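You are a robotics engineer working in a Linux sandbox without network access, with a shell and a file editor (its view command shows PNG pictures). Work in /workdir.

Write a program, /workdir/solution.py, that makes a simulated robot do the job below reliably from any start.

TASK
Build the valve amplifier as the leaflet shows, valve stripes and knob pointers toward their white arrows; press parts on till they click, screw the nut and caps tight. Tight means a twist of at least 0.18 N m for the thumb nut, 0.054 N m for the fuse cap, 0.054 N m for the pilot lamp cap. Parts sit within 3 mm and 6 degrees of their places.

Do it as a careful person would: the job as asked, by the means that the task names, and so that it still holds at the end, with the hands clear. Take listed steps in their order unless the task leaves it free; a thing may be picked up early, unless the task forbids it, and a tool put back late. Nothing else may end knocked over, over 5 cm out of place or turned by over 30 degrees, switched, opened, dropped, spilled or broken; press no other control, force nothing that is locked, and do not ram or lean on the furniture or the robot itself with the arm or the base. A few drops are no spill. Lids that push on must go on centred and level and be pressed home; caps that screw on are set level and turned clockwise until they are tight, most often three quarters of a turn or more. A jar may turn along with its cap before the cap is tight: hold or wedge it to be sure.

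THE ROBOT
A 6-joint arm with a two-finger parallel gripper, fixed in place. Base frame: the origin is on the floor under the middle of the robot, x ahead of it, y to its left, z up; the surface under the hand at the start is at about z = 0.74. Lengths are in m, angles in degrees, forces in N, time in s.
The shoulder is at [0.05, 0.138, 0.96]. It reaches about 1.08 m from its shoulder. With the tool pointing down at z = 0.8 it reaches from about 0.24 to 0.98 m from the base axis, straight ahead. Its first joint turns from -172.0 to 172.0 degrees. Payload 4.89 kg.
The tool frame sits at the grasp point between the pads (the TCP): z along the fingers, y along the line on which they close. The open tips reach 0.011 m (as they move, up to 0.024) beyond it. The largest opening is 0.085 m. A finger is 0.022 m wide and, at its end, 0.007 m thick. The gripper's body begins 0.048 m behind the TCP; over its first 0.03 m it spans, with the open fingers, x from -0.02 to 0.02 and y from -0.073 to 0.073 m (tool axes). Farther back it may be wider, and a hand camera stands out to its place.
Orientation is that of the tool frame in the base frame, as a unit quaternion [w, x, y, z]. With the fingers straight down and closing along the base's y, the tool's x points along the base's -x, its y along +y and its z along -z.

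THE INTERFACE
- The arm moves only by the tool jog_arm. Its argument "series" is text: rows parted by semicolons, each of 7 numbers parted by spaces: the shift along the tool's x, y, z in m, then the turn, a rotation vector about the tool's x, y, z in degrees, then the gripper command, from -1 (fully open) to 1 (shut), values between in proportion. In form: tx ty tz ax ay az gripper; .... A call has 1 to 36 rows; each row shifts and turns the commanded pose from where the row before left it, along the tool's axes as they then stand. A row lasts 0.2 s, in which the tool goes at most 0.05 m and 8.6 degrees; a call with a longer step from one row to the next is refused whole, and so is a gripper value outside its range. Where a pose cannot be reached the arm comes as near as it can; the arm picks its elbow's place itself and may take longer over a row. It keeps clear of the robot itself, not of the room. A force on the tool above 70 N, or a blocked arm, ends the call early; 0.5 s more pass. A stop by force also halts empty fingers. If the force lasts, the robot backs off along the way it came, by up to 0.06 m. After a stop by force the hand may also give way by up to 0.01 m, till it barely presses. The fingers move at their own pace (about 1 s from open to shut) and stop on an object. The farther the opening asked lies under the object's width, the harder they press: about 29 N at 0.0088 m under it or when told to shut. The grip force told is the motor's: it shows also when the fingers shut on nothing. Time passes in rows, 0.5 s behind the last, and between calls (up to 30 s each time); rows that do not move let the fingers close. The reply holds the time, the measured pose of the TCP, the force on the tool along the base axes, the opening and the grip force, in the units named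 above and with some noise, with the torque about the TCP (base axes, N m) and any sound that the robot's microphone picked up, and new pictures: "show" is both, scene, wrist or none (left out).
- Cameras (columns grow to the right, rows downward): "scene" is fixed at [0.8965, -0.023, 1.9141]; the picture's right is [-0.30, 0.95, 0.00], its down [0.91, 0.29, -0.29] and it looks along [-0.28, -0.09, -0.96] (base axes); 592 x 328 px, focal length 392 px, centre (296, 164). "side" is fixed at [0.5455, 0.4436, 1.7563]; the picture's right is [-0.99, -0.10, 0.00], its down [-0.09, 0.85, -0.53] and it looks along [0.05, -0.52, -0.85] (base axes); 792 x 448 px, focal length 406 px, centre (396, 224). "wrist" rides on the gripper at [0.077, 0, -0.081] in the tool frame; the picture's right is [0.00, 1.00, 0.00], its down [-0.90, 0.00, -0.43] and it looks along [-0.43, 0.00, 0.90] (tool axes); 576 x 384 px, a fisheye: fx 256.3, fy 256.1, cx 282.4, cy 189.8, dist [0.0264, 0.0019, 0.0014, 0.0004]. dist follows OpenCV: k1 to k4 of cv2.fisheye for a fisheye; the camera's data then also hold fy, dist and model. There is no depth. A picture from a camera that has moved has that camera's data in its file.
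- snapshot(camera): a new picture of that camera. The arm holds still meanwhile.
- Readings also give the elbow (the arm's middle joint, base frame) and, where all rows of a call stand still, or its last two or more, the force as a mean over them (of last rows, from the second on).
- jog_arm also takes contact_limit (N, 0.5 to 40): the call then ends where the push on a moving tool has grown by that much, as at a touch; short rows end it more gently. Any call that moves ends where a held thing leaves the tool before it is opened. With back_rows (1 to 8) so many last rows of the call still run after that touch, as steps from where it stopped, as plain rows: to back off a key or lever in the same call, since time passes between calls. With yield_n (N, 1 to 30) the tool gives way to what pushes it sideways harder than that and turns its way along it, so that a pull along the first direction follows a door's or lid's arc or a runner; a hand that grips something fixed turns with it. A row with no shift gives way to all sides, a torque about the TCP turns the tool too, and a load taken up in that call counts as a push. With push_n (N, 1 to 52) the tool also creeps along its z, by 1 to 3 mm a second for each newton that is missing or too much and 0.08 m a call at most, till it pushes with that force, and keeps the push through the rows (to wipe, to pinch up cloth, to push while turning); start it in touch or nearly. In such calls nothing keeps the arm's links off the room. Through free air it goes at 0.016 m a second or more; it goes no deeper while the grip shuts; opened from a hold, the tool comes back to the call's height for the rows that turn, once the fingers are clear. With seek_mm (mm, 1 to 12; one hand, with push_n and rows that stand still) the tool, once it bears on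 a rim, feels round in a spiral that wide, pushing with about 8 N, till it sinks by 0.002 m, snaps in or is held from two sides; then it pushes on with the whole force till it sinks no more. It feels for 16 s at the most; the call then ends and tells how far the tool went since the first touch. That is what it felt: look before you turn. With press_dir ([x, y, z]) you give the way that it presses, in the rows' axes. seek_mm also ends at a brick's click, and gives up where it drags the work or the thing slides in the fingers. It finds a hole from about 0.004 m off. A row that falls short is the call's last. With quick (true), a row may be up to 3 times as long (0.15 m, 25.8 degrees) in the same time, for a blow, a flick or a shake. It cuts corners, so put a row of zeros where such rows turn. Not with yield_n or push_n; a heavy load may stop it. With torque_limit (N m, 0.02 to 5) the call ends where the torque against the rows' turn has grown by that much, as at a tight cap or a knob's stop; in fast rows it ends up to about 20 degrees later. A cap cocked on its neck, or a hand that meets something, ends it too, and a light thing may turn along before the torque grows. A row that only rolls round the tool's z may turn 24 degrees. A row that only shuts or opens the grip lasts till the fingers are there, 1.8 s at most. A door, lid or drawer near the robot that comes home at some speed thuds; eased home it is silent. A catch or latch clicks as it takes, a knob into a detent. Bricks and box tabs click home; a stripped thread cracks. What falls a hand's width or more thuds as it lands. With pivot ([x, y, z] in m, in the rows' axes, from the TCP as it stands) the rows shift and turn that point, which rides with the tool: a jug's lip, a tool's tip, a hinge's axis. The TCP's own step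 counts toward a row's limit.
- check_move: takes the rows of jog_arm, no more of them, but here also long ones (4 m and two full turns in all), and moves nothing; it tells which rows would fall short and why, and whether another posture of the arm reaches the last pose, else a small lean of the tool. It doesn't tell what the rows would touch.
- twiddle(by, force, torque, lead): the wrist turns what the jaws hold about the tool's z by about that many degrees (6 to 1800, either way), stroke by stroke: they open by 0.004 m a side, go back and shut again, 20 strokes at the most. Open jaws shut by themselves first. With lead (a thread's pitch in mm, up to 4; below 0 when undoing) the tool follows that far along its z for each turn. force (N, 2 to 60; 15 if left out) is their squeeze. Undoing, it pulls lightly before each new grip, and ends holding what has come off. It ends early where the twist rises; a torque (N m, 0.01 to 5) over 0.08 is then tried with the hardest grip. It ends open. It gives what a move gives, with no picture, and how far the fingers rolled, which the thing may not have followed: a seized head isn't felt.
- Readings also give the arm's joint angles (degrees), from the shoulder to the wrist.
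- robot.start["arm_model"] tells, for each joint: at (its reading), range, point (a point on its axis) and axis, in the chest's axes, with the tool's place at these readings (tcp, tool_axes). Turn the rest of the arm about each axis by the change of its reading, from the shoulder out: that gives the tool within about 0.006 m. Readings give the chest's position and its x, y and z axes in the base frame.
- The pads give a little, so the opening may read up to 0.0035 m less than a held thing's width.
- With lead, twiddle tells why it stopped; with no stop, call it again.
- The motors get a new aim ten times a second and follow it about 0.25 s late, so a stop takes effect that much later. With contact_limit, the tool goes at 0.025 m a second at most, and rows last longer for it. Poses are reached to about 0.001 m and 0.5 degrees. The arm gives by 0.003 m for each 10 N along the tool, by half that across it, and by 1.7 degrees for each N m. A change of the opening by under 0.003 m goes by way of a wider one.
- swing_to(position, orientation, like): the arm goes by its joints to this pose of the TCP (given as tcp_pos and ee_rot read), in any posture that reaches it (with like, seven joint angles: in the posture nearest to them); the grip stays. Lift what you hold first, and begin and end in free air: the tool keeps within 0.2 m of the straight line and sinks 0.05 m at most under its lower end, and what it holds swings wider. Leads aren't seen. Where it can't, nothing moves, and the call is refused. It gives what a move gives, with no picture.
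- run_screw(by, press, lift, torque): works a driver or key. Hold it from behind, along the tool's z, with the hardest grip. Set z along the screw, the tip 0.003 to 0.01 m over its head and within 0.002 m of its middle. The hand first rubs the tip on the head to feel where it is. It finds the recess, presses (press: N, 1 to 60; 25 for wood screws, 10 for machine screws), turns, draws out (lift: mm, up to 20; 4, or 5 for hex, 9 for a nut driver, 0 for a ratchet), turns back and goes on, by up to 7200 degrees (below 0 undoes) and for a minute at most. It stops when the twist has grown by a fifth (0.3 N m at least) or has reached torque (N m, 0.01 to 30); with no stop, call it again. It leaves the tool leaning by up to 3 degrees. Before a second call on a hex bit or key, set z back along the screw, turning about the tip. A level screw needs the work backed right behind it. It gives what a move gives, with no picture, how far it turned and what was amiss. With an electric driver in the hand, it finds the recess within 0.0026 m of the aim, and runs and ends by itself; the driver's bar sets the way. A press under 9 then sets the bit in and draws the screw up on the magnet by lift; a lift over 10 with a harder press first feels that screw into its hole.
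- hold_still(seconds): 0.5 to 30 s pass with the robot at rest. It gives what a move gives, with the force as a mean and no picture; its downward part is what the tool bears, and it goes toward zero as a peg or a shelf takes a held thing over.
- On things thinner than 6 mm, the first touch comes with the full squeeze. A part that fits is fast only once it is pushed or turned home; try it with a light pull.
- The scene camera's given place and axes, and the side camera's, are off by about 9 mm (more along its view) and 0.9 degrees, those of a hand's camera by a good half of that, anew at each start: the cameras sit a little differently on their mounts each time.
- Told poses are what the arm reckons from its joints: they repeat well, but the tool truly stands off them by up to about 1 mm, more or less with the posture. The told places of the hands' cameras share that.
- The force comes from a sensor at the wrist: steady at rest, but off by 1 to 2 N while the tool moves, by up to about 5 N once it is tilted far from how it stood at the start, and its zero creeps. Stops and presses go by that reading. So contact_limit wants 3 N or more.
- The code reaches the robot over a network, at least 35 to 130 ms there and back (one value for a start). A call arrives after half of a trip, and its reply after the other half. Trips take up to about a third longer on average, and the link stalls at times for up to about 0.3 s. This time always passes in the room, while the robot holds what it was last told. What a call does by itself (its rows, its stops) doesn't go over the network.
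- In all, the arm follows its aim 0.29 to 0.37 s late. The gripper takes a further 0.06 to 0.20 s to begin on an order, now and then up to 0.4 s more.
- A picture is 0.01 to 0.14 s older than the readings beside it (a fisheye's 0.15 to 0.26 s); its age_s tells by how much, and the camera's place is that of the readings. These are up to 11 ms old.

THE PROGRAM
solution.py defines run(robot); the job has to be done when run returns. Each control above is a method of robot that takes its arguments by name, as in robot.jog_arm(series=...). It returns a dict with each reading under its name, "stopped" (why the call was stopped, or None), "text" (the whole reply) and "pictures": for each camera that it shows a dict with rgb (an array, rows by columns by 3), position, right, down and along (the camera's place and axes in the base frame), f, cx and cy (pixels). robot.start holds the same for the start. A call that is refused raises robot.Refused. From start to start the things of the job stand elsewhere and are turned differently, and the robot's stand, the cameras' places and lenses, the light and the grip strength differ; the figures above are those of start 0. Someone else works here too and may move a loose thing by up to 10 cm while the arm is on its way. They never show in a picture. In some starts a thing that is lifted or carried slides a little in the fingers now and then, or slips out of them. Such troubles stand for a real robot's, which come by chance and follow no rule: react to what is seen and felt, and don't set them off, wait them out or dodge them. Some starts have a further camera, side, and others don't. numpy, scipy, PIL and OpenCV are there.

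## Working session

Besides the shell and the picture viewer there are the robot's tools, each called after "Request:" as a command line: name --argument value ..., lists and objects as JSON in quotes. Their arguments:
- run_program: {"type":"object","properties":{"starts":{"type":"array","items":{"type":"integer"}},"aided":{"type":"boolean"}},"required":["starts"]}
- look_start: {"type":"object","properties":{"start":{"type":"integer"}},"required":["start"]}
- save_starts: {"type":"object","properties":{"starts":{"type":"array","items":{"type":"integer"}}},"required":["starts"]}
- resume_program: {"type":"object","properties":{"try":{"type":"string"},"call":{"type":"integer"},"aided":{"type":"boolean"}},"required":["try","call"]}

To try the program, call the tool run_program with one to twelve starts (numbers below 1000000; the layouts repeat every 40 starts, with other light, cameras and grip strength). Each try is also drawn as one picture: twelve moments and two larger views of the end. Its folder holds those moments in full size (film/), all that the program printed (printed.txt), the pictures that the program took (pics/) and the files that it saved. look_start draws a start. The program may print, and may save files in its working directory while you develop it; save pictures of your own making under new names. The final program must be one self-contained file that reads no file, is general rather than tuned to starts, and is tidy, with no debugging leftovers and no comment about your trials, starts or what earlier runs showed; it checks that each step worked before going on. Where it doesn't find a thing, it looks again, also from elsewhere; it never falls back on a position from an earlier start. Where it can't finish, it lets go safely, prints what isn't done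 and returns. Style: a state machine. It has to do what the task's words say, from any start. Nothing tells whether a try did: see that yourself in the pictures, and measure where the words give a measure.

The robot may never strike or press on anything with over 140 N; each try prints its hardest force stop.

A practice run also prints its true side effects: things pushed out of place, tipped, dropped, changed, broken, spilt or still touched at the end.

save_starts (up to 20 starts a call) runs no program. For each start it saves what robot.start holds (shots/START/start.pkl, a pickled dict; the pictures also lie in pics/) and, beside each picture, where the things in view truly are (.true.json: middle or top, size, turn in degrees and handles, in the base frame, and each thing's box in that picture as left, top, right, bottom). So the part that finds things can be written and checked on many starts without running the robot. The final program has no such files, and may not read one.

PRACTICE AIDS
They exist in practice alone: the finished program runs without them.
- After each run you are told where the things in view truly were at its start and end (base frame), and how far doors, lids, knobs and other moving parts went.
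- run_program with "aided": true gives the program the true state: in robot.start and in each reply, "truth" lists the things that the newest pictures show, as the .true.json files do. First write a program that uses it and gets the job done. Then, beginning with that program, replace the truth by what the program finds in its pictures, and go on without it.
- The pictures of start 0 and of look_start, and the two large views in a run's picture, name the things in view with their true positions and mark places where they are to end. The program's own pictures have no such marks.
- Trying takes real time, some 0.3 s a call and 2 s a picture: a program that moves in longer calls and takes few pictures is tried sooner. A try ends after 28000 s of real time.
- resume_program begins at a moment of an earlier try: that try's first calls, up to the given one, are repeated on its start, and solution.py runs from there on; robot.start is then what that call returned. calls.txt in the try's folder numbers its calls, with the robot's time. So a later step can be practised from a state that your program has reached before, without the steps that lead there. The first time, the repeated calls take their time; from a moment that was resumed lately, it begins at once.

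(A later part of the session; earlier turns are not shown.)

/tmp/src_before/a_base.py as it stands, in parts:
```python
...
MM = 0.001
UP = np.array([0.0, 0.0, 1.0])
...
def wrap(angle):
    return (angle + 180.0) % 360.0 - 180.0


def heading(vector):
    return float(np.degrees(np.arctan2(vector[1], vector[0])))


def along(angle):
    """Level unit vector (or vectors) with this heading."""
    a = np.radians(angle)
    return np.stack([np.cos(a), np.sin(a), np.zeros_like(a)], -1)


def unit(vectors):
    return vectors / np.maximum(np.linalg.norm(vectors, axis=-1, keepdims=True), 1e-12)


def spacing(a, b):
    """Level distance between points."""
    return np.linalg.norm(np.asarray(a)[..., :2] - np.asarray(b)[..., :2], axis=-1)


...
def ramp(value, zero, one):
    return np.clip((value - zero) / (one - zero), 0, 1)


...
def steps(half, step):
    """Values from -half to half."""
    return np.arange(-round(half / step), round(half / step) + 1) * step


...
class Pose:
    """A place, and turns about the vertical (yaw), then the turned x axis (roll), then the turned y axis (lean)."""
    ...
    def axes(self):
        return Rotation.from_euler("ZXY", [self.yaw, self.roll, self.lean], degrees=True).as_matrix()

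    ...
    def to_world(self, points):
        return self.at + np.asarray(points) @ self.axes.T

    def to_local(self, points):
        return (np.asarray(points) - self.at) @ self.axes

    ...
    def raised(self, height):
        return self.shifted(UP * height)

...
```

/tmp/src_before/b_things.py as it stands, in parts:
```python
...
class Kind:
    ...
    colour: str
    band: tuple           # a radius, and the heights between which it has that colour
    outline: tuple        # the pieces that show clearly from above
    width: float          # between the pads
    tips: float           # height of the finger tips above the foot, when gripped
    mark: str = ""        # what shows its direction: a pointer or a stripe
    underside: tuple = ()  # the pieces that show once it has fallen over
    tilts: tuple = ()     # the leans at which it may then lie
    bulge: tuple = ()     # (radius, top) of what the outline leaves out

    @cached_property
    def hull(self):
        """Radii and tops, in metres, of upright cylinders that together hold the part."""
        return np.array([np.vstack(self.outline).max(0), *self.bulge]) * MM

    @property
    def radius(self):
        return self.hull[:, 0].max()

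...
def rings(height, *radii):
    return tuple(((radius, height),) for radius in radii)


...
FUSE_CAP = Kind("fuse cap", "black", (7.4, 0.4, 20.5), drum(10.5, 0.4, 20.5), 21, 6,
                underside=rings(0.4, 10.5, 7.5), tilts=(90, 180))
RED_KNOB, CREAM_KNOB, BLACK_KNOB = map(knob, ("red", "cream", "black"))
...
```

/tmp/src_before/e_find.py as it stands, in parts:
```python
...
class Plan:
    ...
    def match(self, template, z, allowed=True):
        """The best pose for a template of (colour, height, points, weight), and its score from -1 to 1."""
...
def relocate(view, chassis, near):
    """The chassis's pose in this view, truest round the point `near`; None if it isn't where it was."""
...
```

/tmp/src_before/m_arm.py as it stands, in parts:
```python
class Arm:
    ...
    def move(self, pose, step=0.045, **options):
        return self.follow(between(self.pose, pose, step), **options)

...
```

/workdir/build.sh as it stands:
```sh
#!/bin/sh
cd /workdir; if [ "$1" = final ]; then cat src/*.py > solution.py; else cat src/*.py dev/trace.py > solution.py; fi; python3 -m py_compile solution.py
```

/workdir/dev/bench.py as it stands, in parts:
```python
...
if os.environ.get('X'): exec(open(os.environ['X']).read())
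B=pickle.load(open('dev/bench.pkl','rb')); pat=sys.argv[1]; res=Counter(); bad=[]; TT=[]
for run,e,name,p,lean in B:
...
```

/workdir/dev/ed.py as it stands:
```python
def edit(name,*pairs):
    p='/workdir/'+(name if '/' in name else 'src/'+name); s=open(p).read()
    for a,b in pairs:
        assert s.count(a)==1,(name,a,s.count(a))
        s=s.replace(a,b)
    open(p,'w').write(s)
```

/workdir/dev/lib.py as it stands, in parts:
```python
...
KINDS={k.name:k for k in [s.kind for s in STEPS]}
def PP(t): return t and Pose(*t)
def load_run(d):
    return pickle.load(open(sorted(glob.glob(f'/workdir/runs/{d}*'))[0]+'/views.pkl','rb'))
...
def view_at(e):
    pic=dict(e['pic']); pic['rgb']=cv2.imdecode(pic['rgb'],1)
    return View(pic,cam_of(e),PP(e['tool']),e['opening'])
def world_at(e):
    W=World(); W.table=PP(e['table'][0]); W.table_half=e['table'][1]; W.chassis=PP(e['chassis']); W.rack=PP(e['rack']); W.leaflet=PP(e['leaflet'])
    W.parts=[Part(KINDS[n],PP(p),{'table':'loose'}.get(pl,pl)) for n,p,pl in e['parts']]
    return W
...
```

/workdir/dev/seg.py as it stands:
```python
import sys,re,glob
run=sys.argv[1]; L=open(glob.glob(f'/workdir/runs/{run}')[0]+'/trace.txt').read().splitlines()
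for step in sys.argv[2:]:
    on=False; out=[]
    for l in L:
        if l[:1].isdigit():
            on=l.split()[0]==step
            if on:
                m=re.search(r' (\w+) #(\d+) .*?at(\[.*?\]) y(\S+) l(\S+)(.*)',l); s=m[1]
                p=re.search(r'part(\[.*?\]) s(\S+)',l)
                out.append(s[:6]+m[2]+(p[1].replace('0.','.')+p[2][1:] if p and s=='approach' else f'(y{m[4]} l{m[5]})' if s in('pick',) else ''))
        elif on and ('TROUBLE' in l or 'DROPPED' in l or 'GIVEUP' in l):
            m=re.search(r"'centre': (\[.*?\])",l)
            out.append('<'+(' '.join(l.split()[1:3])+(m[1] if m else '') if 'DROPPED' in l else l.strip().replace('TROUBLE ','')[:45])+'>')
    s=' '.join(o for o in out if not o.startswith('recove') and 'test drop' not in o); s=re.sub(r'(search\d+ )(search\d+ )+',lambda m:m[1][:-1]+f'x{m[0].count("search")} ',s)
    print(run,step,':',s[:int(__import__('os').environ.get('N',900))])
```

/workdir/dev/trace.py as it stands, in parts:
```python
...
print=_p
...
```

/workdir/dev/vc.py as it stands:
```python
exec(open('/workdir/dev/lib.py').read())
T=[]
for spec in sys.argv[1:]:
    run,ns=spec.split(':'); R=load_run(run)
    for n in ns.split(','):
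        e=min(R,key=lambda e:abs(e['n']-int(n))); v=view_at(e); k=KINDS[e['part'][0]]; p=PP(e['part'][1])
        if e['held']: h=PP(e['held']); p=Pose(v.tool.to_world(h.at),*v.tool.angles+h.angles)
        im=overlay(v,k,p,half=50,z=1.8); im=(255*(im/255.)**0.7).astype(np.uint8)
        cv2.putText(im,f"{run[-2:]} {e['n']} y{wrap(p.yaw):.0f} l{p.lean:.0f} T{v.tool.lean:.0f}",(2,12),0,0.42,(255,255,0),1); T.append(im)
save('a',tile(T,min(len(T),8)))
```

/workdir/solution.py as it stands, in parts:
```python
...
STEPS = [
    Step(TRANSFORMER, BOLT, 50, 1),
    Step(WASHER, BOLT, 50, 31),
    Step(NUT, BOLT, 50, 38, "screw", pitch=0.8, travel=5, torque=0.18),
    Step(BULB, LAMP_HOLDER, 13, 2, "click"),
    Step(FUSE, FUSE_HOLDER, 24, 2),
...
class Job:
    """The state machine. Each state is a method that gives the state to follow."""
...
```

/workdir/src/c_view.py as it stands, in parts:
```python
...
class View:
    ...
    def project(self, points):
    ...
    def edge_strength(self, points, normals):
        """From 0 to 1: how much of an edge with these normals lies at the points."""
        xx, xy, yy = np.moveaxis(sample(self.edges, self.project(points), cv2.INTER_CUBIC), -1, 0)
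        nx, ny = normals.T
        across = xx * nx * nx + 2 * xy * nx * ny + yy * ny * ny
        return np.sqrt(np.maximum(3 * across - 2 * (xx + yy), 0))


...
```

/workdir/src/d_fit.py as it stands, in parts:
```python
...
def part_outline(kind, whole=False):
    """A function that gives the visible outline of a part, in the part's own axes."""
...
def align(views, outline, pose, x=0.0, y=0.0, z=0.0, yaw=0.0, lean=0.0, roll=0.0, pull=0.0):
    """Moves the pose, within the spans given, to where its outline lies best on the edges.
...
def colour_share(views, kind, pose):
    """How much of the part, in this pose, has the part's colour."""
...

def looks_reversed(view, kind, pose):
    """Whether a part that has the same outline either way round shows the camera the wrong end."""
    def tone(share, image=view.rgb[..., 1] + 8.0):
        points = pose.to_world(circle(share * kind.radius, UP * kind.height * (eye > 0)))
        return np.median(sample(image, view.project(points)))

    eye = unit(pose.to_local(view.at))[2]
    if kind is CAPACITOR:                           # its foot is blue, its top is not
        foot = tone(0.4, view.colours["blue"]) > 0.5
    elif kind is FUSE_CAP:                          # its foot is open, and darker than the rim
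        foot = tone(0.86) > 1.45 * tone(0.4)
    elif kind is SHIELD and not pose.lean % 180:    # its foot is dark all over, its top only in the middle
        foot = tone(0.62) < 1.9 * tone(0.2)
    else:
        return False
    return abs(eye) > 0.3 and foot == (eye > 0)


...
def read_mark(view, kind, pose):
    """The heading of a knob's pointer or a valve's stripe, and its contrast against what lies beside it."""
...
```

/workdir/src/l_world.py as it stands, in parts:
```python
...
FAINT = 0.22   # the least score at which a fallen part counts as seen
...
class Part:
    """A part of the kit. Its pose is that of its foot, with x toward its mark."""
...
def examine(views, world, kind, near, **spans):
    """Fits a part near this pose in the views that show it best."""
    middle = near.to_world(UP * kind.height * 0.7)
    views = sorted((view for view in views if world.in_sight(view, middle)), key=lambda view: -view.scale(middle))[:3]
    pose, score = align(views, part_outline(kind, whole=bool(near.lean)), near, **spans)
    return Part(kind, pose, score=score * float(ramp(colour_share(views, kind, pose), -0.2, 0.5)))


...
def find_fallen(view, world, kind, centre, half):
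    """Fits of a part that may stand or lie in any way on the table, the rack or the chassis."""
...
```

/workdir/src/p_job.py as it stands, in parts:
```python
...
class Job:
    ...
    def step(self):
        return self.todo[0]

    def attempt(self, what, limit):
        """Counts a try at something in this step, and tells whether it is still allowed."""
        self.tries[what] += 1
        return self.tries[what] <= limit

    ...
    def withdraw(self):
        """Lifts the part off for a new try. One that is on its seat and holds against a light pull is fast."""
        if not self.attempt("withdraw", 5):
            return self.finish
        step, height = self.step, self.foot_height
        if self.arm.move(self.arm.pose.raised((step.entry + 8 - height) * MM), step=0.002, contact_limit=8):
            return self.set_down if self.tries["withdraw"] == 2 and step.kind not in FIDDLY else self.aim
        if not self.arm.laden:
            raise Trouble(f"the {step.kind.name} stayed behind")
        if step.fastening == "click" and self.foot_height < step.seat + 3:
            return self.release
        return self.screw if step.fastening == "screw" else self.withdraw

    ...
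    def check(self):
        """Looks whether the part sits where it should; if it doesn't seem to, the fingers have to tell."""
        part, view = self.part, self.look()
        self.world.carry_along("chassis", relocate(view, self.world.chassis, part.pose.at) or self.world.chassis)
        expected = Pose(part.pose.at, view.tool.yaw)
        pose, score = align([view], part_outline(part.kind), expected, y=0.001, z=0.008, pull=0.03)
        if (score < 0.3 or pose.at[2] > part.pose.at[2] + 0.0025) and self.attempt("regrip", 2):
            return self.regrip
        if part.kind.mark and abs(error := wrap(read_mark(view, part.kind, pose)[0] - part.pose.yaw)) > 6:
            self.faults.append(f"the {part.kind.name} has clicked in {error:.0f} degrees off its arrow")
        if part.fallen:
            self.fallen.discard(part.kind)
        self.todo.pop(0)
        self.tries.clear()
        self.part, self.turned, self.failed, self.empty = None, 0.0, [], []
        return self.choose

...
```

Request:
run_program --starts '[43,46,50,53,55,63]' --aided true

```text
start 43: the program ran to its end; ended at 1667 s after 689 calls; force stops 0; side effects: none; picture: runs/038_start43/film.png
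truly, at the start (base frame, m): amplifier chassis middle [0.665, -0.164, 0.793], turned -91.0 degrees; ring transformer middle [0.768, -0.476, 0.755], turned 86.0 degrees; clamping washer middle [0.55, 0.175, 0.773], turned -72.0 degrees; fuse middle [0.571, 0.114, 0.768], turned -72.0 degrees; rectifier valve middle [0.53, 0.235, 0.802], turned -52.0 degrees; power valve middle [0.615, 0.196, 0.794], turned -87.0 degrees; power valve middle [0.595, 0.257, 0.794], turned -42.0 degrees; small valve middle [0.655, 0.075, 0.783], turned -97.0 degrees; small valve middle [0.591, 0.053, 0.783], turned -62.0 degrees; valve shield middle [0.485, -0.456, 0.772], turned 33.0 degrees; valve shield middle [0.718, -0.576, 0.772], turned 92.0 degrees; can capacitor middle [0.718, -0.394, 0.765], turned -173.0 degrees; can capacitor middle [0.604, -0.412, 0.765], turned 90.0 degrees; red knob middle [0.583, -0.595, 0.75], turned -28.0 degrees; cream knob middle [0.465, -0.676, 0.75], turned -7.0 degrees; cream knob middle [0.493, -0.369, 0.75], turned -83.0 degrees
truly, at the end (base frame, m): amplifier chassis middle [0.665, -0.164, 0.793], turned -91.0 degrees; ring transformer middle [0.724, -0.05, 0.812], turned -27.0 degrees; clamping washer middle [0.724, -0.05, 0.828], turned -59.0 degrees; fuse middle [0.571, 0.114, 0.768], turned -72.0 degrees; rectifier valve middle [0.53, 0.235, 0.802], turned -52.0 degrees; power valve middle [0.615, 0.196, 0.794], turned -87.0 degrees; power valve middle [0.595, 0.257, 0.794], turned -42.0 degrees; small valve middle [0.661, -0.288, 0.821], turned -90.0 degrees; small valve middle [0.662, -0.22, 0.821], turned -91.0 degrees; valve shield middle [0.662, -0.22, 0.829], turned 47.0 degrees; valve shield middle [0.661, -0.288, 0.829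], turned 99.0 degrees; can capacitor middle [0.663, -0.156, 0.821], turned 162.0 degrees; can capacitor middle [0.662, -0.096, 0.821], turned 147.0 degrees; red knob middle [0.597, -0.108, 0.81], turned -90.0 degrees; cream knob middle [0.596, -0.228, 0.81], turned -90.0 degrees; cream knob middle [0.597, -0.168, 0.81], turned -91.0 degrees
5tran:0z72 ok, 7thum:? ok, 8lamp:? ok, 9fuse:? ok, 10red :0z10 ok, 11crea:0z10 ok, 12crea:43z76 ok, 13blac:? ok, 14capa:90z71 ok, 15capa:0z81 ok, 18shie:90z20 ok, 19shie:90z19 ok
left 0 []

start 46: the program ran to its end; ended at 1336 s after 575 calls; force stops 0; side effects: none; picture: runs/038_start46/film.png
truly, at the start (base frame, m): amplifier chassis middle [0.569, -0.153, 0.793], turned 15.0 degrees; ring transformer middle [0.894, -0.498, 0.755], turned -15.0 degrees; clamping washer middle [0.49, 0.17, 0.773], turned -68.0 degrees; fuse middle [0.514, 0.111, 0.768], turned -68.0 degrees; rectifier valve middle [0.466, 0.229, 0.802], turned -48.0 degrees; power valve middle [0.553, 0.195, 0.794], turned -83.0 degrees; power valve middle [0.529, 0.255, 0.794], turned -38.0 degrees; small valve middle [0.601, 0.076, 0.783], turned -93.0 degrees; small valve middle [0.537, 0.051, 0.783], turned -58.0 degrees; valve shield middle [0.685, -0.535, 0.772], turned -2.0 degrees; valve shield middle [0.729, -0.365, 0.772], turned -148.0 degrees; can capacitor middle [0.453, -0.547, 0.765], turned -167.0 degrees; can capacitor middle [0.648, -0.451, 0.765], turned 69.0 degrees; red knob middle [0.793, -0.516, 0.75], turned 78.0 degrees; cream knob middle [0.652, -0.637, 0.75], turned -8.0 degrees; cream knob middle [0.429, -0.382, 0.75], turned 86.0 degrees
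truly, at the end (base frame, m): amplifier chassis middle [0.568, -0.153, 0.793], turned 15.0 degrees; ring transformer middle [0.442, -0.128, 0.812], turned -39.0 degrees; clamping washer middle [0.442, -0.126, 0.828], turned -76.0 degrees; fuse middle [0.513, 0.111, 0.768], turned -68.0 degrees; rectifier valve middle [0.466, 0.23, 0.802], turned -48.0 degrees; power valve middle [0.553, 0.195, 0.794], turned -83.0 degrees; power valve middle [0.529, 0.255, 0.794], turned -38.0 degrees; small valve middle [0.689, -0.122, 0.821], turned 15.0 degrees; small valve middle [0.623, -0.14, 0.821], turned 15.0 degrees; valve shield middle [0.689, -0.122, 0.829], turned 9.0 degrees; valve shield middle [0.623, -0.14, 0.829], turned 178.0 degrees; can capacitor middle [0.504, -0.174, 0.821], turned -102.0 degrees; can capacitor middle [0.561, -0.157, 0.821], turned 127.0 degrees; red knob middle [0.533, -0.233, 0.81], turned 16.0 degrees; cream knob middle [0.649, -0.201, 0.81], turned 15.0 degrees; cream knob middle [0.591, -0.217, 0.81], turned 15.0 degrees
5tran:? ok, 7thum:? ok, 8lamp:? ok, 9fuse:? ok, 10red :0z71 ok, 11crea:0z10 ok, 12crea:0z10 ok, 13blac:? ok, 14capa:90z15 ok, 15capa:0z82 ok, 18shie:? ok, 19shie:0z32 ok
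left 0 []

start 50: the program ran to its end; ended at 1472 s after 621 calls; force stops 0; side effects: none; picture: runs/038_start50/film.png
truly, at the start (base frame, m): amplifier chassis middle [0.663, -0.172, 0.793], turned 10.0 degrees; ring transformer middle [0.873, -0.544, 0.755], turned -89.0 degrees; clamping washer middle [0.701, 0.131, 0.773], turned -92.0 degrees; rectifier valve middle [0.703, 0.194, 0.802], turned -72.0 degrees; power valve middle [0.769, 0.129, 0.794], turned -107.0 degrees; power valve middle [0.771, 0.193, 0.794], turned -62.0 degrees; small valve middle [0.766, 0.001, 0.783], turned -117.0 degrees; small valve middle [0.698, 0.003, 0.783], turned -82.0 degrees; valve shield middle [0.83, -0.339, 0.772], turned -167.0 degrees; valve shield middle [0.63, -0.49, 0.772], turned 46.0 degrees; can capacitor middle [0.793, -0.477, 0.765], turned -94.0 degrees; can capacitor middle [0.685, -0.614, 0.765], turned -150.0 degrees; red knob middle [0.824, -0.738, 0.75], turned 99.0 degrees; cream knob middle [0.693, -0.721, 0.75], turned -75.0 degrees; cream knob middle [0.794, -0.417, 0.75], turned 135.0 degrees; black knob middle [0.637, -0.387, 0.75], turned -17.0 degrees
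truly, at the end (base frame, m): amplifier chassis middle [0.663, -0.171, 0.793], turned 10.0 degrees; ring transformer middle [0.539, -0.135, 0.812], turned -106.0 degrees; clamping washer middle [0.539, -0.135, 0.828], turned -87.0 degrees; fuse middle [0.699, 0.067, 0.768], turned -92.0 degrees; rectifier valve middle [0.703, 0.194, 0.802], turned -72.0 degrees; power valve middle [0.769, 0.129, 0.794], turned -107.0 degrees; power valve middle [0.771, 0.193, 0.794], turned -62.0 degrees; small valve middle [0.785, -0.151, 0.821], turned 9.0 degrees; small valve middle [0.718, -0.163, 0.821], turned 10.0 degrees; valve shield middle [0.785, -0.151, 0.829], turned -159.0 degrees; valve shield middle [0.718, -0.163, 0.829], turned 60.0 degrees; can capacitor middle [0.655, -0.175, 0.821], turned -17.0 degrees; can capacitor middle [0.597, -0.187, 0.821], turned 135.0 degrees; red knob middle [0.621, -0.248, 0.81], turned 11.0 degrees; cream knob middle [0.739, -0.227, 0.81], turned 11.0 degrees; cream knob middle [0.68, -0.237, 0.81], turned 9.0 degrees
5tran:0z15 ok, 7thum:? ok, 8lamp:? ok, 9fuse:? ok, 10red :95z68 ok, 11crea:0z66 ok, 12crea:0z10 ok, 13blac:0z10 ok, 14capa:90z15 ok, 15capa:90z15 ok, 18shie:0z32 ok, 19shie:? ok
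left 0 []

start 53: the program ran to its end; ended at 1359 s after 602 calls; force stops 0; side effects: none; picture: runs/038_start53/film.png
truly, at the start (base frame, m): amplifier chassis middle [0.808, -0.17, 0.793], turned -90.0 degrees; ring transformer middle [0.894, -0.417, 0.755], turned -86.0 degrees; clamping washer middle [0.656, 0.206, 0.773], turned -95.0 degrees; fuse middle [0.65, 0.142, 0.768], turned -95.0 degrees; rectifier valve middle [0.661, 0.27, 0.802], turned -75.0 degrees; power valve middle [0.723, 0.2, 0.794], turned -110.0 degrees; power valve middle [0.729, 0.264, 0.794], turned -65.0 degrees; small valve middle [0.712, 0.073, 0.783], turned -120.0 degrees; small valve middle [0.645, 0.078, 0.783], turned -85.0 degrees; valve shield middle [0.693, -0.371, 0.772], turned 10.0 degrees; valve shield middle [0.782, -0.378, 0.772], turned -128.0 degrees; can capacitor middle [0.789, -0.623, 0.765], turned 116.0 degrees; can capacitor middle [0.786, -0.459, 0.765], turned -24.0 degrees; red knob middle [0.566, -0.423, 0.75], turned -169.0 degrees; cream knob middle [0.631, -0.154, 0.75], turned 101.0 degrees; cream knob middle [0.646, -0.487, 0.75], turned 120.0 degrees
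truly, at the end (base frame, m): amplifier chassis middle [0.808, -0.169, 0.793], turned -90.0 degrees; ring transformer middle [0.866, -0.054, 0.812], turned -66.0 degrees; clamping washer middle [0.866, -0.054, 0.828], turned -68.0 degrees; fuse middle [0.65, 0.142, 0.768], turned -95.0 degrees; rectifier valve middle [0.661, 0.27, 0.802], turned -75.0 degrees; power valve middle [0.723, 0.2, 0.794], turned -110.0 degrees; power valve middle [0.729, 0.264, 0.794], turned -65.0 degrees; small valve middle [0.806, -0.293, 0.821], turned -89.0 degrees; small valve middle [0.806, -0.225, 0.821], turned -90.0 degrees; valve shield middle [0.806, -0.225, 0.829], turned 10.0 degrees; valve shield middle [0.806, -0.293, 0.829], turned -151.0 degrees; can capacitor middle [0.806, -0.161, 0.821], turned 118.0 degrees; can capacitor middle [0.803, -0.101, 0.821], turned -17.0 degrees; red knob middle [0.739, -0.114, 0.81], turned -89.0 degrees; cream knob middle [0.74, -0.174, 0.81], turned -89.0 degrees; cream knob middle [0.74, -0.234, 0.81], turned -90.0 degrees
5tran:0z15 ok, 7thum:? ok, 8lamp:? ok, 9fuse:? ok, 10red :0z10 ok, 11crea:0z10 ok, 12crea:0z71 ok, 13blac:? ok, 14capa:0z82 ok, 15capa:63z82 ok, 18shie:90z20 ok
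left 0 []

start 55: the program ran to its end; ended at 2154 s after 855 calls; force stops 0; side effects: none; picture: runs/038_start55/film.png
truly, at the start (base frame, m): amplifier chassis middle [0.626, -0.154, 0.793], turned 10.0 degrees; ring transformer middle [0.768, -0.38, 0.755], turned -35.0 degrees; clamping washer middle [0.6, 0.167, 0.773], turned -58.0 degrees; rectifier valve middle [0.567, 0.221, 0.802], turned -38.0 degrees; power valve middle [0.658, 0.202, 0.794], turned -73.0 degrees; power valve middle [0.624, 0.257, 0.794], turned -28.0 degrees; small valve middle [0.726, 0.094, 0.783], turned -83.0 degrees; small valve middle [0.668, 0.058, 0.783], turned -48.0 degrees; valve shield middle [0.783, -0.53, 0.772], turned 86.0 degrees; valve shield middle [0.636, -0.631, 0.772], turned -95.0 degrees; can capacitor middle [0.626, -0.475, 0.765], turned 33.0 degrees; can capacitor middle [0.446, -0.386, 0.765], turned -105.0 degrees; red knob middle [0.609, -0.389, 0.75], turned -104.0 degrees; cream knob middle [0.684, -0.46, 0.75], turned -73.0 degrees; cream knob middle [0.452, -0.458, 0.75], turned 83.0 degrees; black knob middle [0.702, -0.653, 0.75], turned 39.0 degrees
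truly, at the end (base frame, m): amplifier chassis middle [0.625, -0.154, 0.793], turned 10.0 degrees; ring transformer middle [0.804, -0.719, 0.769], turned -45.0 degrees; clamping washer middle [0.6, 0.167, 0.773], turned -58.0 degrees; fuse middle [0.634, 0.112, 0.768], turned -58.0 degrees; rectifier valve middle [0.567, 0.221, 0.802], turned -38.0 degrees; power valve middle [0.658, 0.202, 0.794], turned -73.0 degrees; power valve middle [0.624, 0.257, 0.794], turned -28.0 degrees; small valve middle [0.748, -0.134, 0.822], turned 8.0 degrees; small valve middle [0.681, -0.146, 0.822], turned 19.0 degrees; valve shield middle [0.748, -0.134, 0.829], turned -75.0 degrees; valve shield middle [0.681, -0.146, 0.83], turned -38.0 degrees; can capacitor middle [0.618, -0.157, 0.821], turned -91.0 degrees; can capacitor middle [0.559, -0.17, 0.821], turned -155.0 degrees; red knob middle [0.583, -0.23, 0.81], turned 11.0 degrees; cream knob middle [0.701, -0.21, 0.81], turned 9.0 degrees; cream knob middle [0.642, -0.22, 0.81], turned 9.0 degrees
5tran:90z29 FAIL, 8lamp:? ok, 9fuse:? FAIL, 10red :95z12 ok, 11crea:0z10 ok, 12crea:95z12 ok, 13blac:0z10 ok, 14capa:90z15 ok, 15capa:90z71 ok, 18shie:0z32 ok, 19shie:90z76 ok
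left 0 []

start 63: the program ran to its end; ended at 1998 s after 771 calls; force stops 0; side effects: none; picture: runs/038_start63/film.png
truly, at the start (base frame, m): amplifier chassis middle [0.641, -0.068, 0.793], turned 4.0 degrees; ring transformer middle [0.465, -0.361, 0.755], turned 128.0 degrees; clamping washer middle [0.507, 0.277, 0.773], turned -98.0 degrees; rectifier valve middle [0.516, 0.34, 0.802], turned -78.0 degrees; power valve middle [0.574, 0.267, 0.794], turned -113.0 degrees; power valve middle [0.583, 0.331, 0.794], turned -68.0 degrees; small valve middle [0.557, 0.14, 0.783], turned -123.0 degrees; small valve middle [0.489, 0.15, 0.783], turned -88.0 degrees; valve shield middle [0.724, -0.39, 0.772], turned 99.0 degrees; valve shield middle [0.895, -0.518, 0.772], turned 14.0 degrees; can capacitor middle [0.5, -0.521, 0.765], turned -18.0 degrees; can capacitor middle [0.576, -0.484, 0.765], turned 109.0 degrees; red knob middle [0.639, -0.286, 0.75], turned -74.0 degrees; cream knob middle [0.649, -0.414, 0.75], turned 59.0 degrees; cream knob middle [0.852, -0.344, 0.75], turned 6.0 degrees; black knob middle [0.438, -0.531, 0.75], turned 90.0 degrees
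truly, at the end (base frame, m): amplifier chassis middle [0.642, -0.066, 0.793], turned 4.0 degrees; ring transformer middle [0.522, -0.017, 0.812], turned -36.0 degrees; clamping washer middle [0.522, -0.016, 0.828], turned -79.0 degrees; fuse middle [0.498, 0.213, 0.768], turned -98.0 degrees; rectifier valve middle [0.516, 0.34, 0.802], turned -78.0 degrees; power valve middle [0.574, 0.267, 0.794], turned -113.0 degrees; power valve middle [0.583, 0.331, 0.794], turned -68.0 degrees; small valve middle [0.766, -0.058, 0.821], turned 3.0 degrees; small valve middle [0.698, -0.063, 0.821], turned 3.0 degrees; valve shield middle [0.698, -0.063, 0.83], turned 98.0 degrees; valve shield middle [0.766, -0.058, 0.829], turned 173.0 degrees; can capacitor middle [0.574, -0.075, 0.821], turned -103.0 degrees; can capacitor middle [0.634, -0.068, 0.821], turned 59.0 degrees; red knob middle [0.592, -0.138, 0.81], turned -1.0 degrees; cream knob middle [0.652, -0.133, 0.81], turned 5.0 degrees; cream knob middle [0.712, -0.129, 0.81], turned 7.0 degrees
5tran:31z84 ok, 7thum:? ok, 8lamp:? ok, 9fuse:? ok, 10red :95z68 ok, 11crea:0z10 ok, 12crea:0z10 ok, 13blac:0z10 ok, 14capa:90z15 ok, 15capa:0z82 ok, 18shie:0z32 ok, 19shie:109z86 ok
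left 0 []
```

```bash
cd /workdir && N=1200 python3 dev/seg.py 038_start55 5 9 16 18 19; awk '/^16 small valve aim/,/^17 /' runs/038_start55/trace.txt | grep -v "relocate\|settle" | cut -c1-120 | tail -22; awk '/^18 shield insert/,/^19 /' runs/038_start55/trace.txt | grep -v "relocate" | cut -c1-140 | tail -24
```

```text
038_start55 5 : survey0 calibr13 take_s29 approa29[.768 -.380 .740].80 pick31(y102 l0) aim37 <5tran:90z29 {'name':[0.753, -0.665, 0.769]> search42x13 finish66 <GIVEUP>
038_start55 9 : approa155[.546 -.486 .740].71 pick157(y-96 l0) aim163 <9fuse:? None> search168 approa170[.580 -.393 .750].54 approa172[.580 -.404 .750].69 approa174[.564 -.404 .750].58 approa176[.579 -.391 .750].67 pick179(y-48 l-0) set_do183 approa190[.696 -.325 .750].66 approa192[.708 -.325 .750].51 pick194(y-2 l0) set_do198 approa205[.705 -.336 .750].61 approa208[.697 -.341 .750].58 approa210[.686 -.330 .750].57 pick212(y-3 l0) set_do216 approa221[.705 -.335 .750].62 approa224[.696 -.326 .750].63 pick226(y-93 l45) set_do230 approa237[.695 -.335 .740].56 approa239[.695 -.324 .750].54 approa241[.705 -.334 .750].67 pick243(y-181 l50) set_do249 approa254[.695 -.335 .740].55 approa256[.716 -.324 .750].53 approa258[.726 -.334 .750].63 approa260[.716 -.325 .750].55 pick263(y-1 l-0) set_do269 approa276[.710 -.335 .750].65 pick279(y-181 l50) set_do283 approa290[.695 -.335 .740].58 approa292[.694 -.324 .750].52 approa294[.705 -.335 .750].65 pick296(y-180 l50) set_do302 approa307[.695 -.335 .740].55 approa309[.713 -.345 .750].58 pick311(y-90 l-0) set_do315 approa322[.710 -.335 .750].67 approa325[.702 -.320 .750].60 pick327(y-89 l45) set_do333 approa340[.700 -.335 .740].49 approa342[.702 -.346 .750].55 pic
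038_start55 16 : approa718[.668 .058 .747].00 pick720(y25 l-0) aim726 insert728 press733 releas734 check736
038_start55 18 : approa755[.687 -.551 .740].58 approa757[.637 -.631 .740].47 pick759(y53 l-0) aim763 <18shie:0z32 {'name':[0.663, -0.347, 0.772]> search768 approa770[.664 -.347 .740].52 pick772(y11 l0) aim778 insert780 press783 releas784 check786
038_start55 19 : approa787[.783 -.531 .740].45 pick789(y11 l-0) aim793 <19shie:90z76 {'name':[0.731, -0.169, 0.816]> search798x2 approa802[.750 -.197 .816].23 pick804(y105 l-0) set_do808 approa815[.554 -.001 .760].42 approa817[.545 .067 .760].44 approa819[.560 .005 .760].41 approa821[.562 .005 .760].41 pick824(y106 l45) set_do830 approa837[.536 .050 .740].43 pick839(y-150 l0) aim845 insert847 press850 releas851 check853
16 small valve aim #726 t1822 r1184 at[0.669 0.058 0.844] y30 l-0 w27.7 h-18.9 held[-0.9 0.0 -67.0]
      measure_held d[1.9 -0.3 0.0] yaw0.0 lean0.0,0.0 s0.51
      mark -164.5 c1.23
      measure_held d[1.2 -0.4 1.5] yaw0.0 lean0.0,0.0 s0.58
      mark -164.9 c1.23
      measure_held d[1.1 0.0 0.1] yaw0.0 lean1.8,0.0 s0.52
      mark -163.2 c1.24
16 small valve insert #728 t1828 r1188 at[0.683 -0.146 0.889] y89 l-0 w27.7 h26.1 held[1.0 -0.3 -67.0]
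      #730 jog F[1.2 1.8 -1.5] w27.7 h1.5 row 7: touch 
      down 14.1 went[0.2 0.8 -8.0]
      measure_held d[-0.3 -0.3 0.0] yaw0.0 lean0.0,0.0 s0.46
      mark -165.4 c1.30
      #733 jog F[0.5 0.0 -0.5] w27.7 h-10.3 row 10: touch heard=snap
      down 16.2 went[-0.3 -1.2 -11.9]
16 small valve press #733 t1837 r1195 at[0.681 -0.148 0.853] y85 l-0 w27.7 h-10.3 held[0.8 -0.6 -67.0]
16 small valve release #734 t1839 r1196 at[0.681 -0.148 0.853] y85 l-0 w27.7 h-10.3 held[0.8 -0.6 -67.0]
16 small valve check #736 t1842 r1197 at[0.681 -0.147 0.893] y85 l-0 w36.3
      check d[0.0 0.1 0.1] yaw0.0 lean0.0,0.0 s0.51
      mark -165.5 c0.72
17 small valve approach #737 t1843 r1198 at[0.681 -0.147 0.893] y85 l-0 w36.3 part[0.727 0.094 0.747] s1.00
18 shield insert #780 t1943 r1261 at[0.682 -0.147 0.936] y11 l-0 w38.2 h76.8 held[-0.1 -0.8 -62.8]
      settle n1 e[0.1 0.3 0.2] -0.0 0.1
      #783 jog F[0.6 0.1 -2.6] w38.2 h0.1 row 16: touch heard=snap
      down 70.8 went[0.2 -0.7 -67.2]
18 shield press #783 t1953 r1268 at[0.682 -0.146 0.859] y11 l-0 w38.2 h0.1 held[-0.1 -0.8 -62.8]
18 shield release #784 t1956 r1270 at[0.682 -0.146 0.859] y11 l-0 w38.2 h0.1 held[-0.1 -0.8 -62.8]
18 shield check #786 t1959 r1271 at[0.682 -0.146 0.896] y11 l-0 w47.6
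      check d[-0.0 -0.1 -0.3] yaw0.0 lean0.0,0.0 s0.76
19 shield approach #787 t1960 r1272 at[0.682 -0.146 0.896] y11 l-0 w47.6 part[0.783 -0.531 0.740] s0.45
```

```bash
cd /workdir && cat > /tmp/t.py <<'E'
exec(open('/workdir/dev/lib.py').read())
def hist(run,name,at):
    last=None
    for e in load_run(run):
        for t in e['truth'] or []:
            if name in t['name'] and spacing(t['centre'],at)<0.006:
                cur=(t['yaw'],t['tilt'],t['centre'][2])
                if cur!=last: print(run,name,e['n'],e['step'],e['state'],cur); last=cur
hist('038_start55','small',(0.681,-0.146)); hist('038_start55','shield',(0.681,-0.146)); hist('038_start55','small',(0.748,-0.134))
hist('038_start63','red knob',(0.592,-0.138)); hist('038_start63','cream',(0.712,-0.129)); hist('036_start57','cream',(0.574,-0.185))
E
python3 /tmp/t.py; python3 dev/vc.py 038_start55:172,174,176,179,192,194,208,210,224,226,239,241,243,256,258,260
```

```text
038_start55 small 728 16 aim (13.0, 2, 0.857)
038_start55 small 731 16 insert (9.0, 2, 0.833)
038_start55 small 737 16 check (10.0, 0, 0.821)
038_start55 small 817 19 approach (19.0, 0, 0.822)
038_start55 shield 780 18 aim (-94.0, 1, 0.906)
038_start55 shield 787 18 check (-94.0, 0, 0.829)
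038_start55 shield 817 19 approach (-38.0, 0, 0.83)
038_start55 small 747 17 aim (10.0, 0, 0.857)
038_start55 small 750 17 insert (10.0, 1, 0.827)
038_start55 small 755 17 check (10.0, 0, 0.821)
038_start55 small 817 19 approach (8.0, 0, 0.822)
038_start63 red knob 418 10 aim (4.0, 0, 0.837)
038_start63 red knob 421 10 insert (4.0, 0, 0.817)
038_start63 red knob 431 10 check (-1.0, 0, 0.81)
038_start63 cream 489 12 aim (4.0, 0, 0.836)
038_start63 cream 492 12 insert (4.0, 0, 0.816)
038_start63 cream 497 12 check (4.0, 0, 0.81)
038_start63 cream 737 19 approach (7.0, 0, 0.81)
036_start57 cream 329 12 search (4.0, 16, 0.817)
036_start57 cream 341 12 aim (6.0, 7, 0.833)
036_start57 cream 344 12 insert (3.0, 7, 0.815)
036_start57 cream 349 12 check (4.0, 0, 0.81)
```

View /workdir/v/a.png

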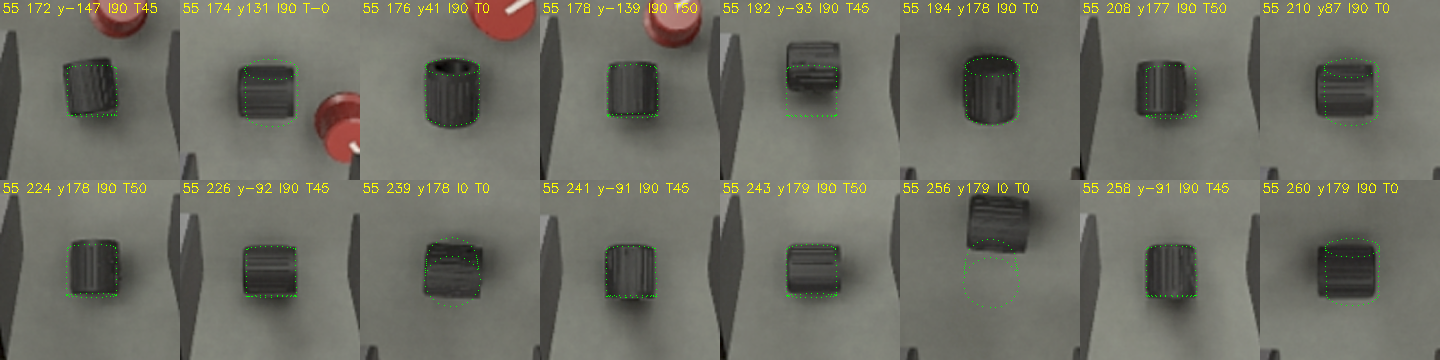

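```bash
cd /workdir && awk '/^10 red knob aim #41/,/^11 /' runs/038_start63/trace.txt | grep -v "relocate" | cut -c1-170 | tail -30; cat > /tmp/t.py <<'E'
import glob,re,numpy as np
errs=[]
for f in sorted(glob.glob('/workdir/runs/03[0-8]_*/trace.txt')):
    L=open(f).read().split('\n'); ch=None
    n=sum('seek' in l for l in L if l.strip().startswith('#'))
    st=None; seeks={}
    for l in L:
        m=re.match(r'(\d+) ',l)
        if m: st=m[1]
        if ' seek ' in l: seeks[st]=seeks.get(st,0)+1
    if f.split('/')[-2][:3] in('030','031','032'): print(f.split('/')[-2][-2:],seeks,end='; ')
E
python3 /tmp/t.py
```

```text
10 red knob aim #416 t1149 r852 at[0.691 -0.255 0.800] y-120 l-0 w21.8 h-26.5 held[-0.9 0.0 -30.8]
      measure_held d[0.5 0.3 0.0] yaw0.0 lean0.0,0.0 s0.59
      mark -153.5 c0.67
      measure_held d[0.7 0.3 -0.4] yaw0.0 lean0.0,0.0 s0.59
      mark -153.5 c0.70
      measure_held d[1.0 0.0 -1.0] yaw0.0 lean1.0,0.0 s0.58
      mark -153.8 c0.65
10 red knob insert #418 t1153 r856 at[0.591 -0.140 0.858] y-113 l-0 w21.8 h30.8 held[-0.4 0.3 -30.8]
      settle n1 e[-0.0 0.4 0.2] 0.3 0.2
      down 11.2 went[0.5 -0.2 -10.6]
      measure_held d[-0.2 0.1 -0.0] yaw0.0 lean0.0,0.0 s0.56
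      mark -153.4 c0.70
      #422 jog F[-0.9 -0.9 1.9] w21.8 h10.6 row 4: touch 
      down 10.6 went[0.0 -0.1 0.0]
      #423 jog F[-0.7 -0.5 0.8] w21.8 h10.6 row 3: touch 
      down 10.6 went[0.0 0.0 0.0]
      #424 jog seek F[1.5 -6.4 6.8] w21.8 h10.6  touch=[-0.0009, 0.001, 0.0001]
      #425 jog F[0.6 -3.1 0.4] w21.8 h10.7 row 3: touch 
      down 10.6 went[-0.1 -0.2 0.1]
      #426 jog seek F[-1.0 -0.2 0.1] w21.8 h4.3 row 3: it sank and bears again, or is held from two sides touch=[0.0004, -0.0009, -0.0064] heard=snap
      #427 jog F[-1.2 0.0 0.3] w21.8 h4.3 row 3: touch 
      down 4.3 went[-0.1 -0.1 0.0]
10 red knob press #427 t1190 r905 at[0.590 -0.139 0.831] y-115 l0 w21.8 h4.3 held[-0.6 0.4 -30.8]
10 red knob release #428 t1193 r908 at[0.590 -0.139 0.831] y-115 l-0 w21.8 h4.3 held[-0.6 0.4 -30.8]
10 red knob check #430 t1195 r910 at[0.590 -0.139 0.866] y-115 l0 w31.4
      check d[-0.0 -0.1 0.2] yaw0.0 lean0.0,0.0 s0.62
      mark -156.8 c0.65
11 cream knob approach #431 t1196 r912 at[0.590 -0.139 0.866] y-115 l0 w31.4 part[0.648 -0.413 0.740] s0.59
45 {'2': 1}; 48 {'10': 1}; 49 {'19': 1}; 50 {}; 51 {}; 54 {}; 55 {}; 74 {}; 56 {'5': 1}; 57 {}; 59 {}; 61 {'5': 1}; 62 {'13': 1}; 63 {'13': 1}; 64 {'4': 1}; 66 {}; 67 {'12': 1}; 68 {'0': 1, '5': 1, '11': 1}; 69 {'5': 1}; 70 {}; 72 {'1': 1}; 73 {}; 75 {'10': 1}; 76 {'18': 1}; 
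```

```bash
cd /workdir && cat > /tmp/t.py <<'E'
exec(open('/workdir/dev/lib.py').read())
import os
cv2.setNumThreads(1)
rows=[]
for d in sorted(glob.glob('runs/03[0-8]_*')):
    if not os.path.exists(d+'/views.pkl'): continue
    for e in pickle.load(open(d+'/views.pkl','rb')):
        if e['state']=='check' and KINDS[e['part'][0]].mark:
            v=view_at(e); k=KINDS[e['part'][0]]; p=PP(e['part'][1]); ch=PP(e['chassis']); new=relocate(v,ch,p.at) or ch
            p=Pose(new.to_world(ch.to_local(p.at)),p.yaw+new.yaw-ch.yaw)
            pose,s=align([v],part_outline(k),Pose(p.at,v.tool.yaw),y=0.001,z=0.008,pull=0.03)
            y,c=read_mark(v,k,pose); rows.append((wrap(y-p.yaw),c,k.name,d[5:],e['n']))
for name in sorted({r[2] for r in rows}):
    a=np.array([r[:2] for r in rows if r[2]==name]); print(name,len(a),'mean %.1f sd %.1f  min c %.2f'%(a[:,0].mean(),a[:,0].std(),a[:,1].min()))
print([(round(r[0],1),round(r[1],2),*r[2:]) for r in sorted(rows,key=lambda r:-abs(r[0]))[:8]])
E
python3 /tmp/t.py
```

```text
black knob 53 mean -0.0 sd 1.1  min c 0.45
cream knob 116 mean 0.2 sd 0.8  min c 0.45
power valve 53 mean 0.0 sd 0.6  min c 0.42
rectifier valve 24 mean -0.3 sd 0.8  min c 0.30
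red knob 57 mean 0.1 sd 1.2  min c 0.44
small valve 115 mean 0.0 sd 0.6  min c 0.15
[(np.float64(-5.4), 0.65, 'red knob', '038_start63', 431), (np.float64(3.8), 1.28, 'cream knob', '036_start57', 349), (np.float64(-2.7), 0.6, 'red knob', '031_start63', 173), (np.float64(-2.5), 1.3, 'black knob', '030_start49', 241), (np.float64(2.4), 1.17, 'black knob', '030_start48', 254), (np.float64(2.3), 0.94, 'black knob', '032_start70', 235), (np.float64(-2.0), 1.21, 'black knob', '035_start59', 315), (np.float64(2.0), 0.98, 'black knob', '032_start75', 255)]
```

```bash
cd /workdir && cat > /tmp/t.py <<'E'
exec(open('/workdir/dev/lib.py').read())
cv2.setNumThreads(1)
def grain(view, kind, pose):
    radius, foot, top = np.array(kind.band) * MM
    facing = heading(pose.to_local(view.at))
    side = pose.to_world(np.vstack([along(facing + steps(40.0, 10.0)) * radius + UP * z for z in np.linspace(foot, top, 9)[2:-2]]))
    way = unit(view.project(side + MM * pose.axes[:, 2]) - view.project(side))
    return float(np.mean(view.edge_strength(side, way[:, ::-1] * [1, -1]) - view.edge_strength(side, way)))
R=load_run('038_start55'); out=[]
for e in R:
    if e['step']==9 and e['state'] in('approach','search') and e['part'][0]=='fuse cap' and 168<e['n']<262:
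        v=view_at(e); W=world_at(e); W.clutter=lambda p:np.zeros(p.shape[:-1]); p=PP(e['part'][1])
        W.parts=[q for q in W.parts if q.kind is not FUSE_CAP]
        c=p.to_world(UP*0.01) if e['state']=='approach' else np.array([0.58,-0.4,0.75])
        F=sorted(find_fallen(v,W,FUSE_CAP,c,0.07),key=lambda f:-f.score)
        if not F: continue
        a=F[0]; b=next((f for f in F if f.pose.lean==90 and abs(wrap(2*(f.pose.yaw-a.pose.yaw)))>120),a)
        print(e['n'],' | '.join(f'l{f.pose.lean:.0f} y{f.pose.yaw%180:.0f} s{f.score:.2f} g{grain(v,FUSE_CAP,f.pose):.2f}' for f in (a,b)))
B=pickle.load(open('dev/bench.pkl','rb')); G={}
for run,e,name,p,lean in B:
    if lean%180 and name!='shield' and len(G.get(name,[]))<10:
        v=view_at(e); W=world_at(e); W.clutter=lambda p:np.zeros(p.shape[:-1]); k=KINDS[name]
        b=max(find_fallen(v,W,k,p,0.05),key=lambda f:f.score,default=None)
        if b and b.pose.lean%180 and b.score>FAINT: G.setdefault(name,[]).append(round(grain(v,k,b.pose),2))
for k,v in G.items(): print(k,sorted(v))
E
python3 /tmp/t.py
```

```text
170 l90 y35 s0.54 g0.31 | l90 y125 s0.32 g-0.21
172 l90 y131 s0.69 g-0.19 | l90 y40 s0.51 g0.24
174 l90 y42 s0.56 g0.28 | l90 y128 s0.39 g-0.22
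176 l90 y41 s0.67 g0.31 | l90 y132 s0.56 g-0.21
178 l90 y132 s0.66 g-0.25 | l90 y43 s0.58 g0.30
192 l90 y178 s0.51 g0.35 | l90 y88 s0.45 g-0.23
194 l90 y177 s0.61 g0.27 | l90 y87 s0.50 g-0.34
208 l90 y88 s0.58 g-0.50 | l90 y179 s0.50 g0.35
210 l90 y177 s0.57 g0.31 | l90 y87 s0.36 g-0.52
212 l90 y178 s0.62 g0.20 | l90 y85 s0.51 g-0.38
224 l90 y88 s0.61 g-0.12 | l90 y1 s0.53 g0.33
226 l90 y88 s0.56 g-0.16 | l90 y177 s0.54 g0.25
239 l90 y89 s0.54 g0.28 | l90 y175 s0.31 g-0.21
241 l90 y179 s0.67 g-0.19 | l90 y90 s0.50 g0.30
243 l90 y179 s0.56 g-0.23 | l90 y88 s0.52 g0.34
256 l90 y89 s0.53 g0.25 | l90 y179 s0.33 g-0.33
258 l90 y179 s0.63 g-0.28 | l90 y90 s0.46 g0.39
260 l90 y90 s0.56 g0.24 | l90 y2 s0.37 g-0.22
lamp cap [-0.42, -0.2, -0.17, 0.02, 0.04, 0.06, 0.14, 0.15, 0.16, 0.2]
fuse cap [-0.33, -0.27, -0.07, -0.04, 0.01, 0.2, 0.22, 0.24, 0.33, 0.36]
capacitor [0.17, 0.24, 0.24, 0.38, 0.41, 0.42, 0.43, 0.43, 0.46, 0.57]
transformer [-0.19, -0.18, -0.15, -0.06, -0.05, -0.04]
thumb nut [-0.03]
red knob [0.09, 0.14, 0.17, 0.27, 0.29, 0.49]
black knob [-0.04, 0.4]
cream knob [-0.17, -0.11, -0.02, 0.06, 0.15, 0.17, 0.17, 0.19, 0.24, 0.24]
```

```bash
cd /workdir && cat > /tmp/e.py <<'E'
exec(open('/workdir/dev/ed.py').read())
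edit('b_things.py',("""    bulge: tuple = ()     # (radius, top) of what the outline leaves out
""","""    bulge: tuple = ()     # (radius, top) of what the outline leaves out
    square: bool = False  # it is as long as it is thick, so that only its knurls tell which way it lies
"""),("underside=rings(0.4, 10.5, 7.5), tilts=(90, 180))","underside=rings(0.4, 10.5, 7.5), tilts=(90, 180), square=True)"))
edit('d_fit.py',("""def looks_reversed(""",'''def grain(view, kind, pose):
    """How much more the lines on a part's side run along its axis than round it."""
    radius, foot, top = np.array(kind.band) * MM
    arc = along(heading(pose.to_local(view.at)) + steps(40.0, 10.0)) * radius
    side = pose.to_world(np.vstack([arc + UP * z for z in np.linspace(foot, top, 9)[2:-2]]))
    ways = unit(view.project(side + MM * pose.axes[:, 2]) - view.project(side))
    return float(np.mean(view.edge_strength(side, ways[:, ::-1] * [1, -1]) - view.edge_strength(side, ways)))


def looks_reversed('''))
edit('l_world.py',("""    return Part(kind, pose, score=score * float(ramp(colour_share(views, kind, pose), -0.2, 0.5)))
""","""    if views and kind.square and pose.lean % 180:
        score *= ramp(grain(views[0], kind, pose), -0.6, 0.15)
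    return Part(kind, pose, score=float(score * ramp(colour_share(views, kind, pose), -0.2, 0.5)))
"""))
edit('p_job.py',('''        """Lifts the part off for a new try. One that is on its seat and holds against a light pull is fast."""
''','''        """Lifts the part off for a new try. One that holds on its seat against a light pull stays, unless askew."""
'''),("""        step, height = self.step, self.foot_height
        if self.arm.move(self.arm.pose.raised((step.entry + 8 - height) * MM), step=0.002, contact_limit=8):
""","""        step, height, pull = self.step, self.foot_height, 25 if self.tries["askew"] else 8
        if self.arm.move(self.arm.pose.raised((step.entry + 8 - height) * MM), step=0.002, contact_limit=pull):
"""),("""        if part.kind.mark and abs(error := wrap(read_mark(view, part.kind, pose)[0] - part.pose.yaw)) > 6:
""","""        error = wrap(read_mark(view, part.kind, pose)[0] - part.pose.yaw) if part.kind.mark else 0.0
        if abs(error) > 4.5 and self.attempt("askew", 2):
            part.pose = replace(part.pose, yaw=part.pose.yaw + error)
            return self.regrip
        if abs(error) > 6:
"""))
E
python3 /tmp/e.py && ./build.sh && awk 'length>120' src/*.py; python3 dev/bench.py fuse,black; python3 dev/vs.py 038_start55:44,46,48,50,52,54,56,58
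```

```text
H {'ok': 15, 'att': 6}; blacka {'ok': 13, 'far': 1, 'none': 2}; blacks {'ok': 11}; fuse a {'ok': 14, 'none': 3}; fuse s {'ok': 12}; 
```

View /workdir/v/a.png

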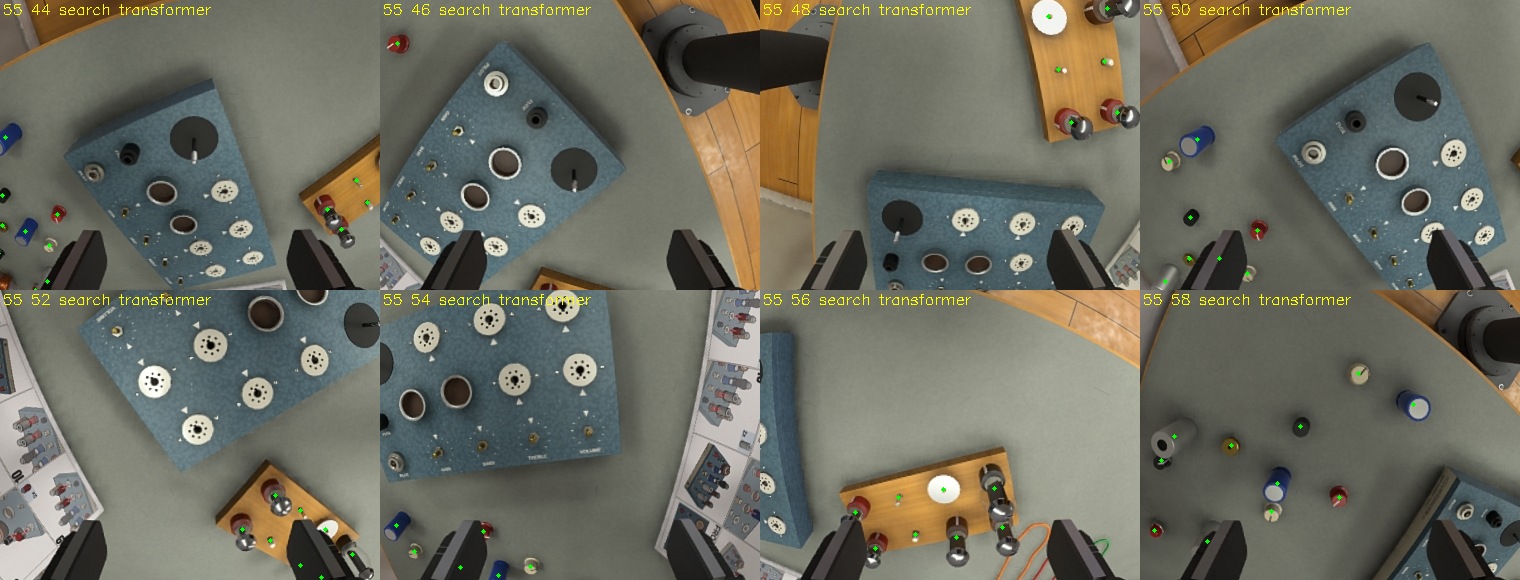

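```bash
cd /workdir && ./build.sh && cat >> solution.py <<'E'
STEPS[:]=[STEPS[i] for i in (7,8,10,13,14,16,17)]
_mh=Job.measure_held
def measure_held(self,view,far):
    _mh(self,view,far)
    if not self.tries['askew']: self.spin+=7 if len(self.todo)%2 else -7
Job.measure_held=measure_held
E
```

```text
(no output)
```

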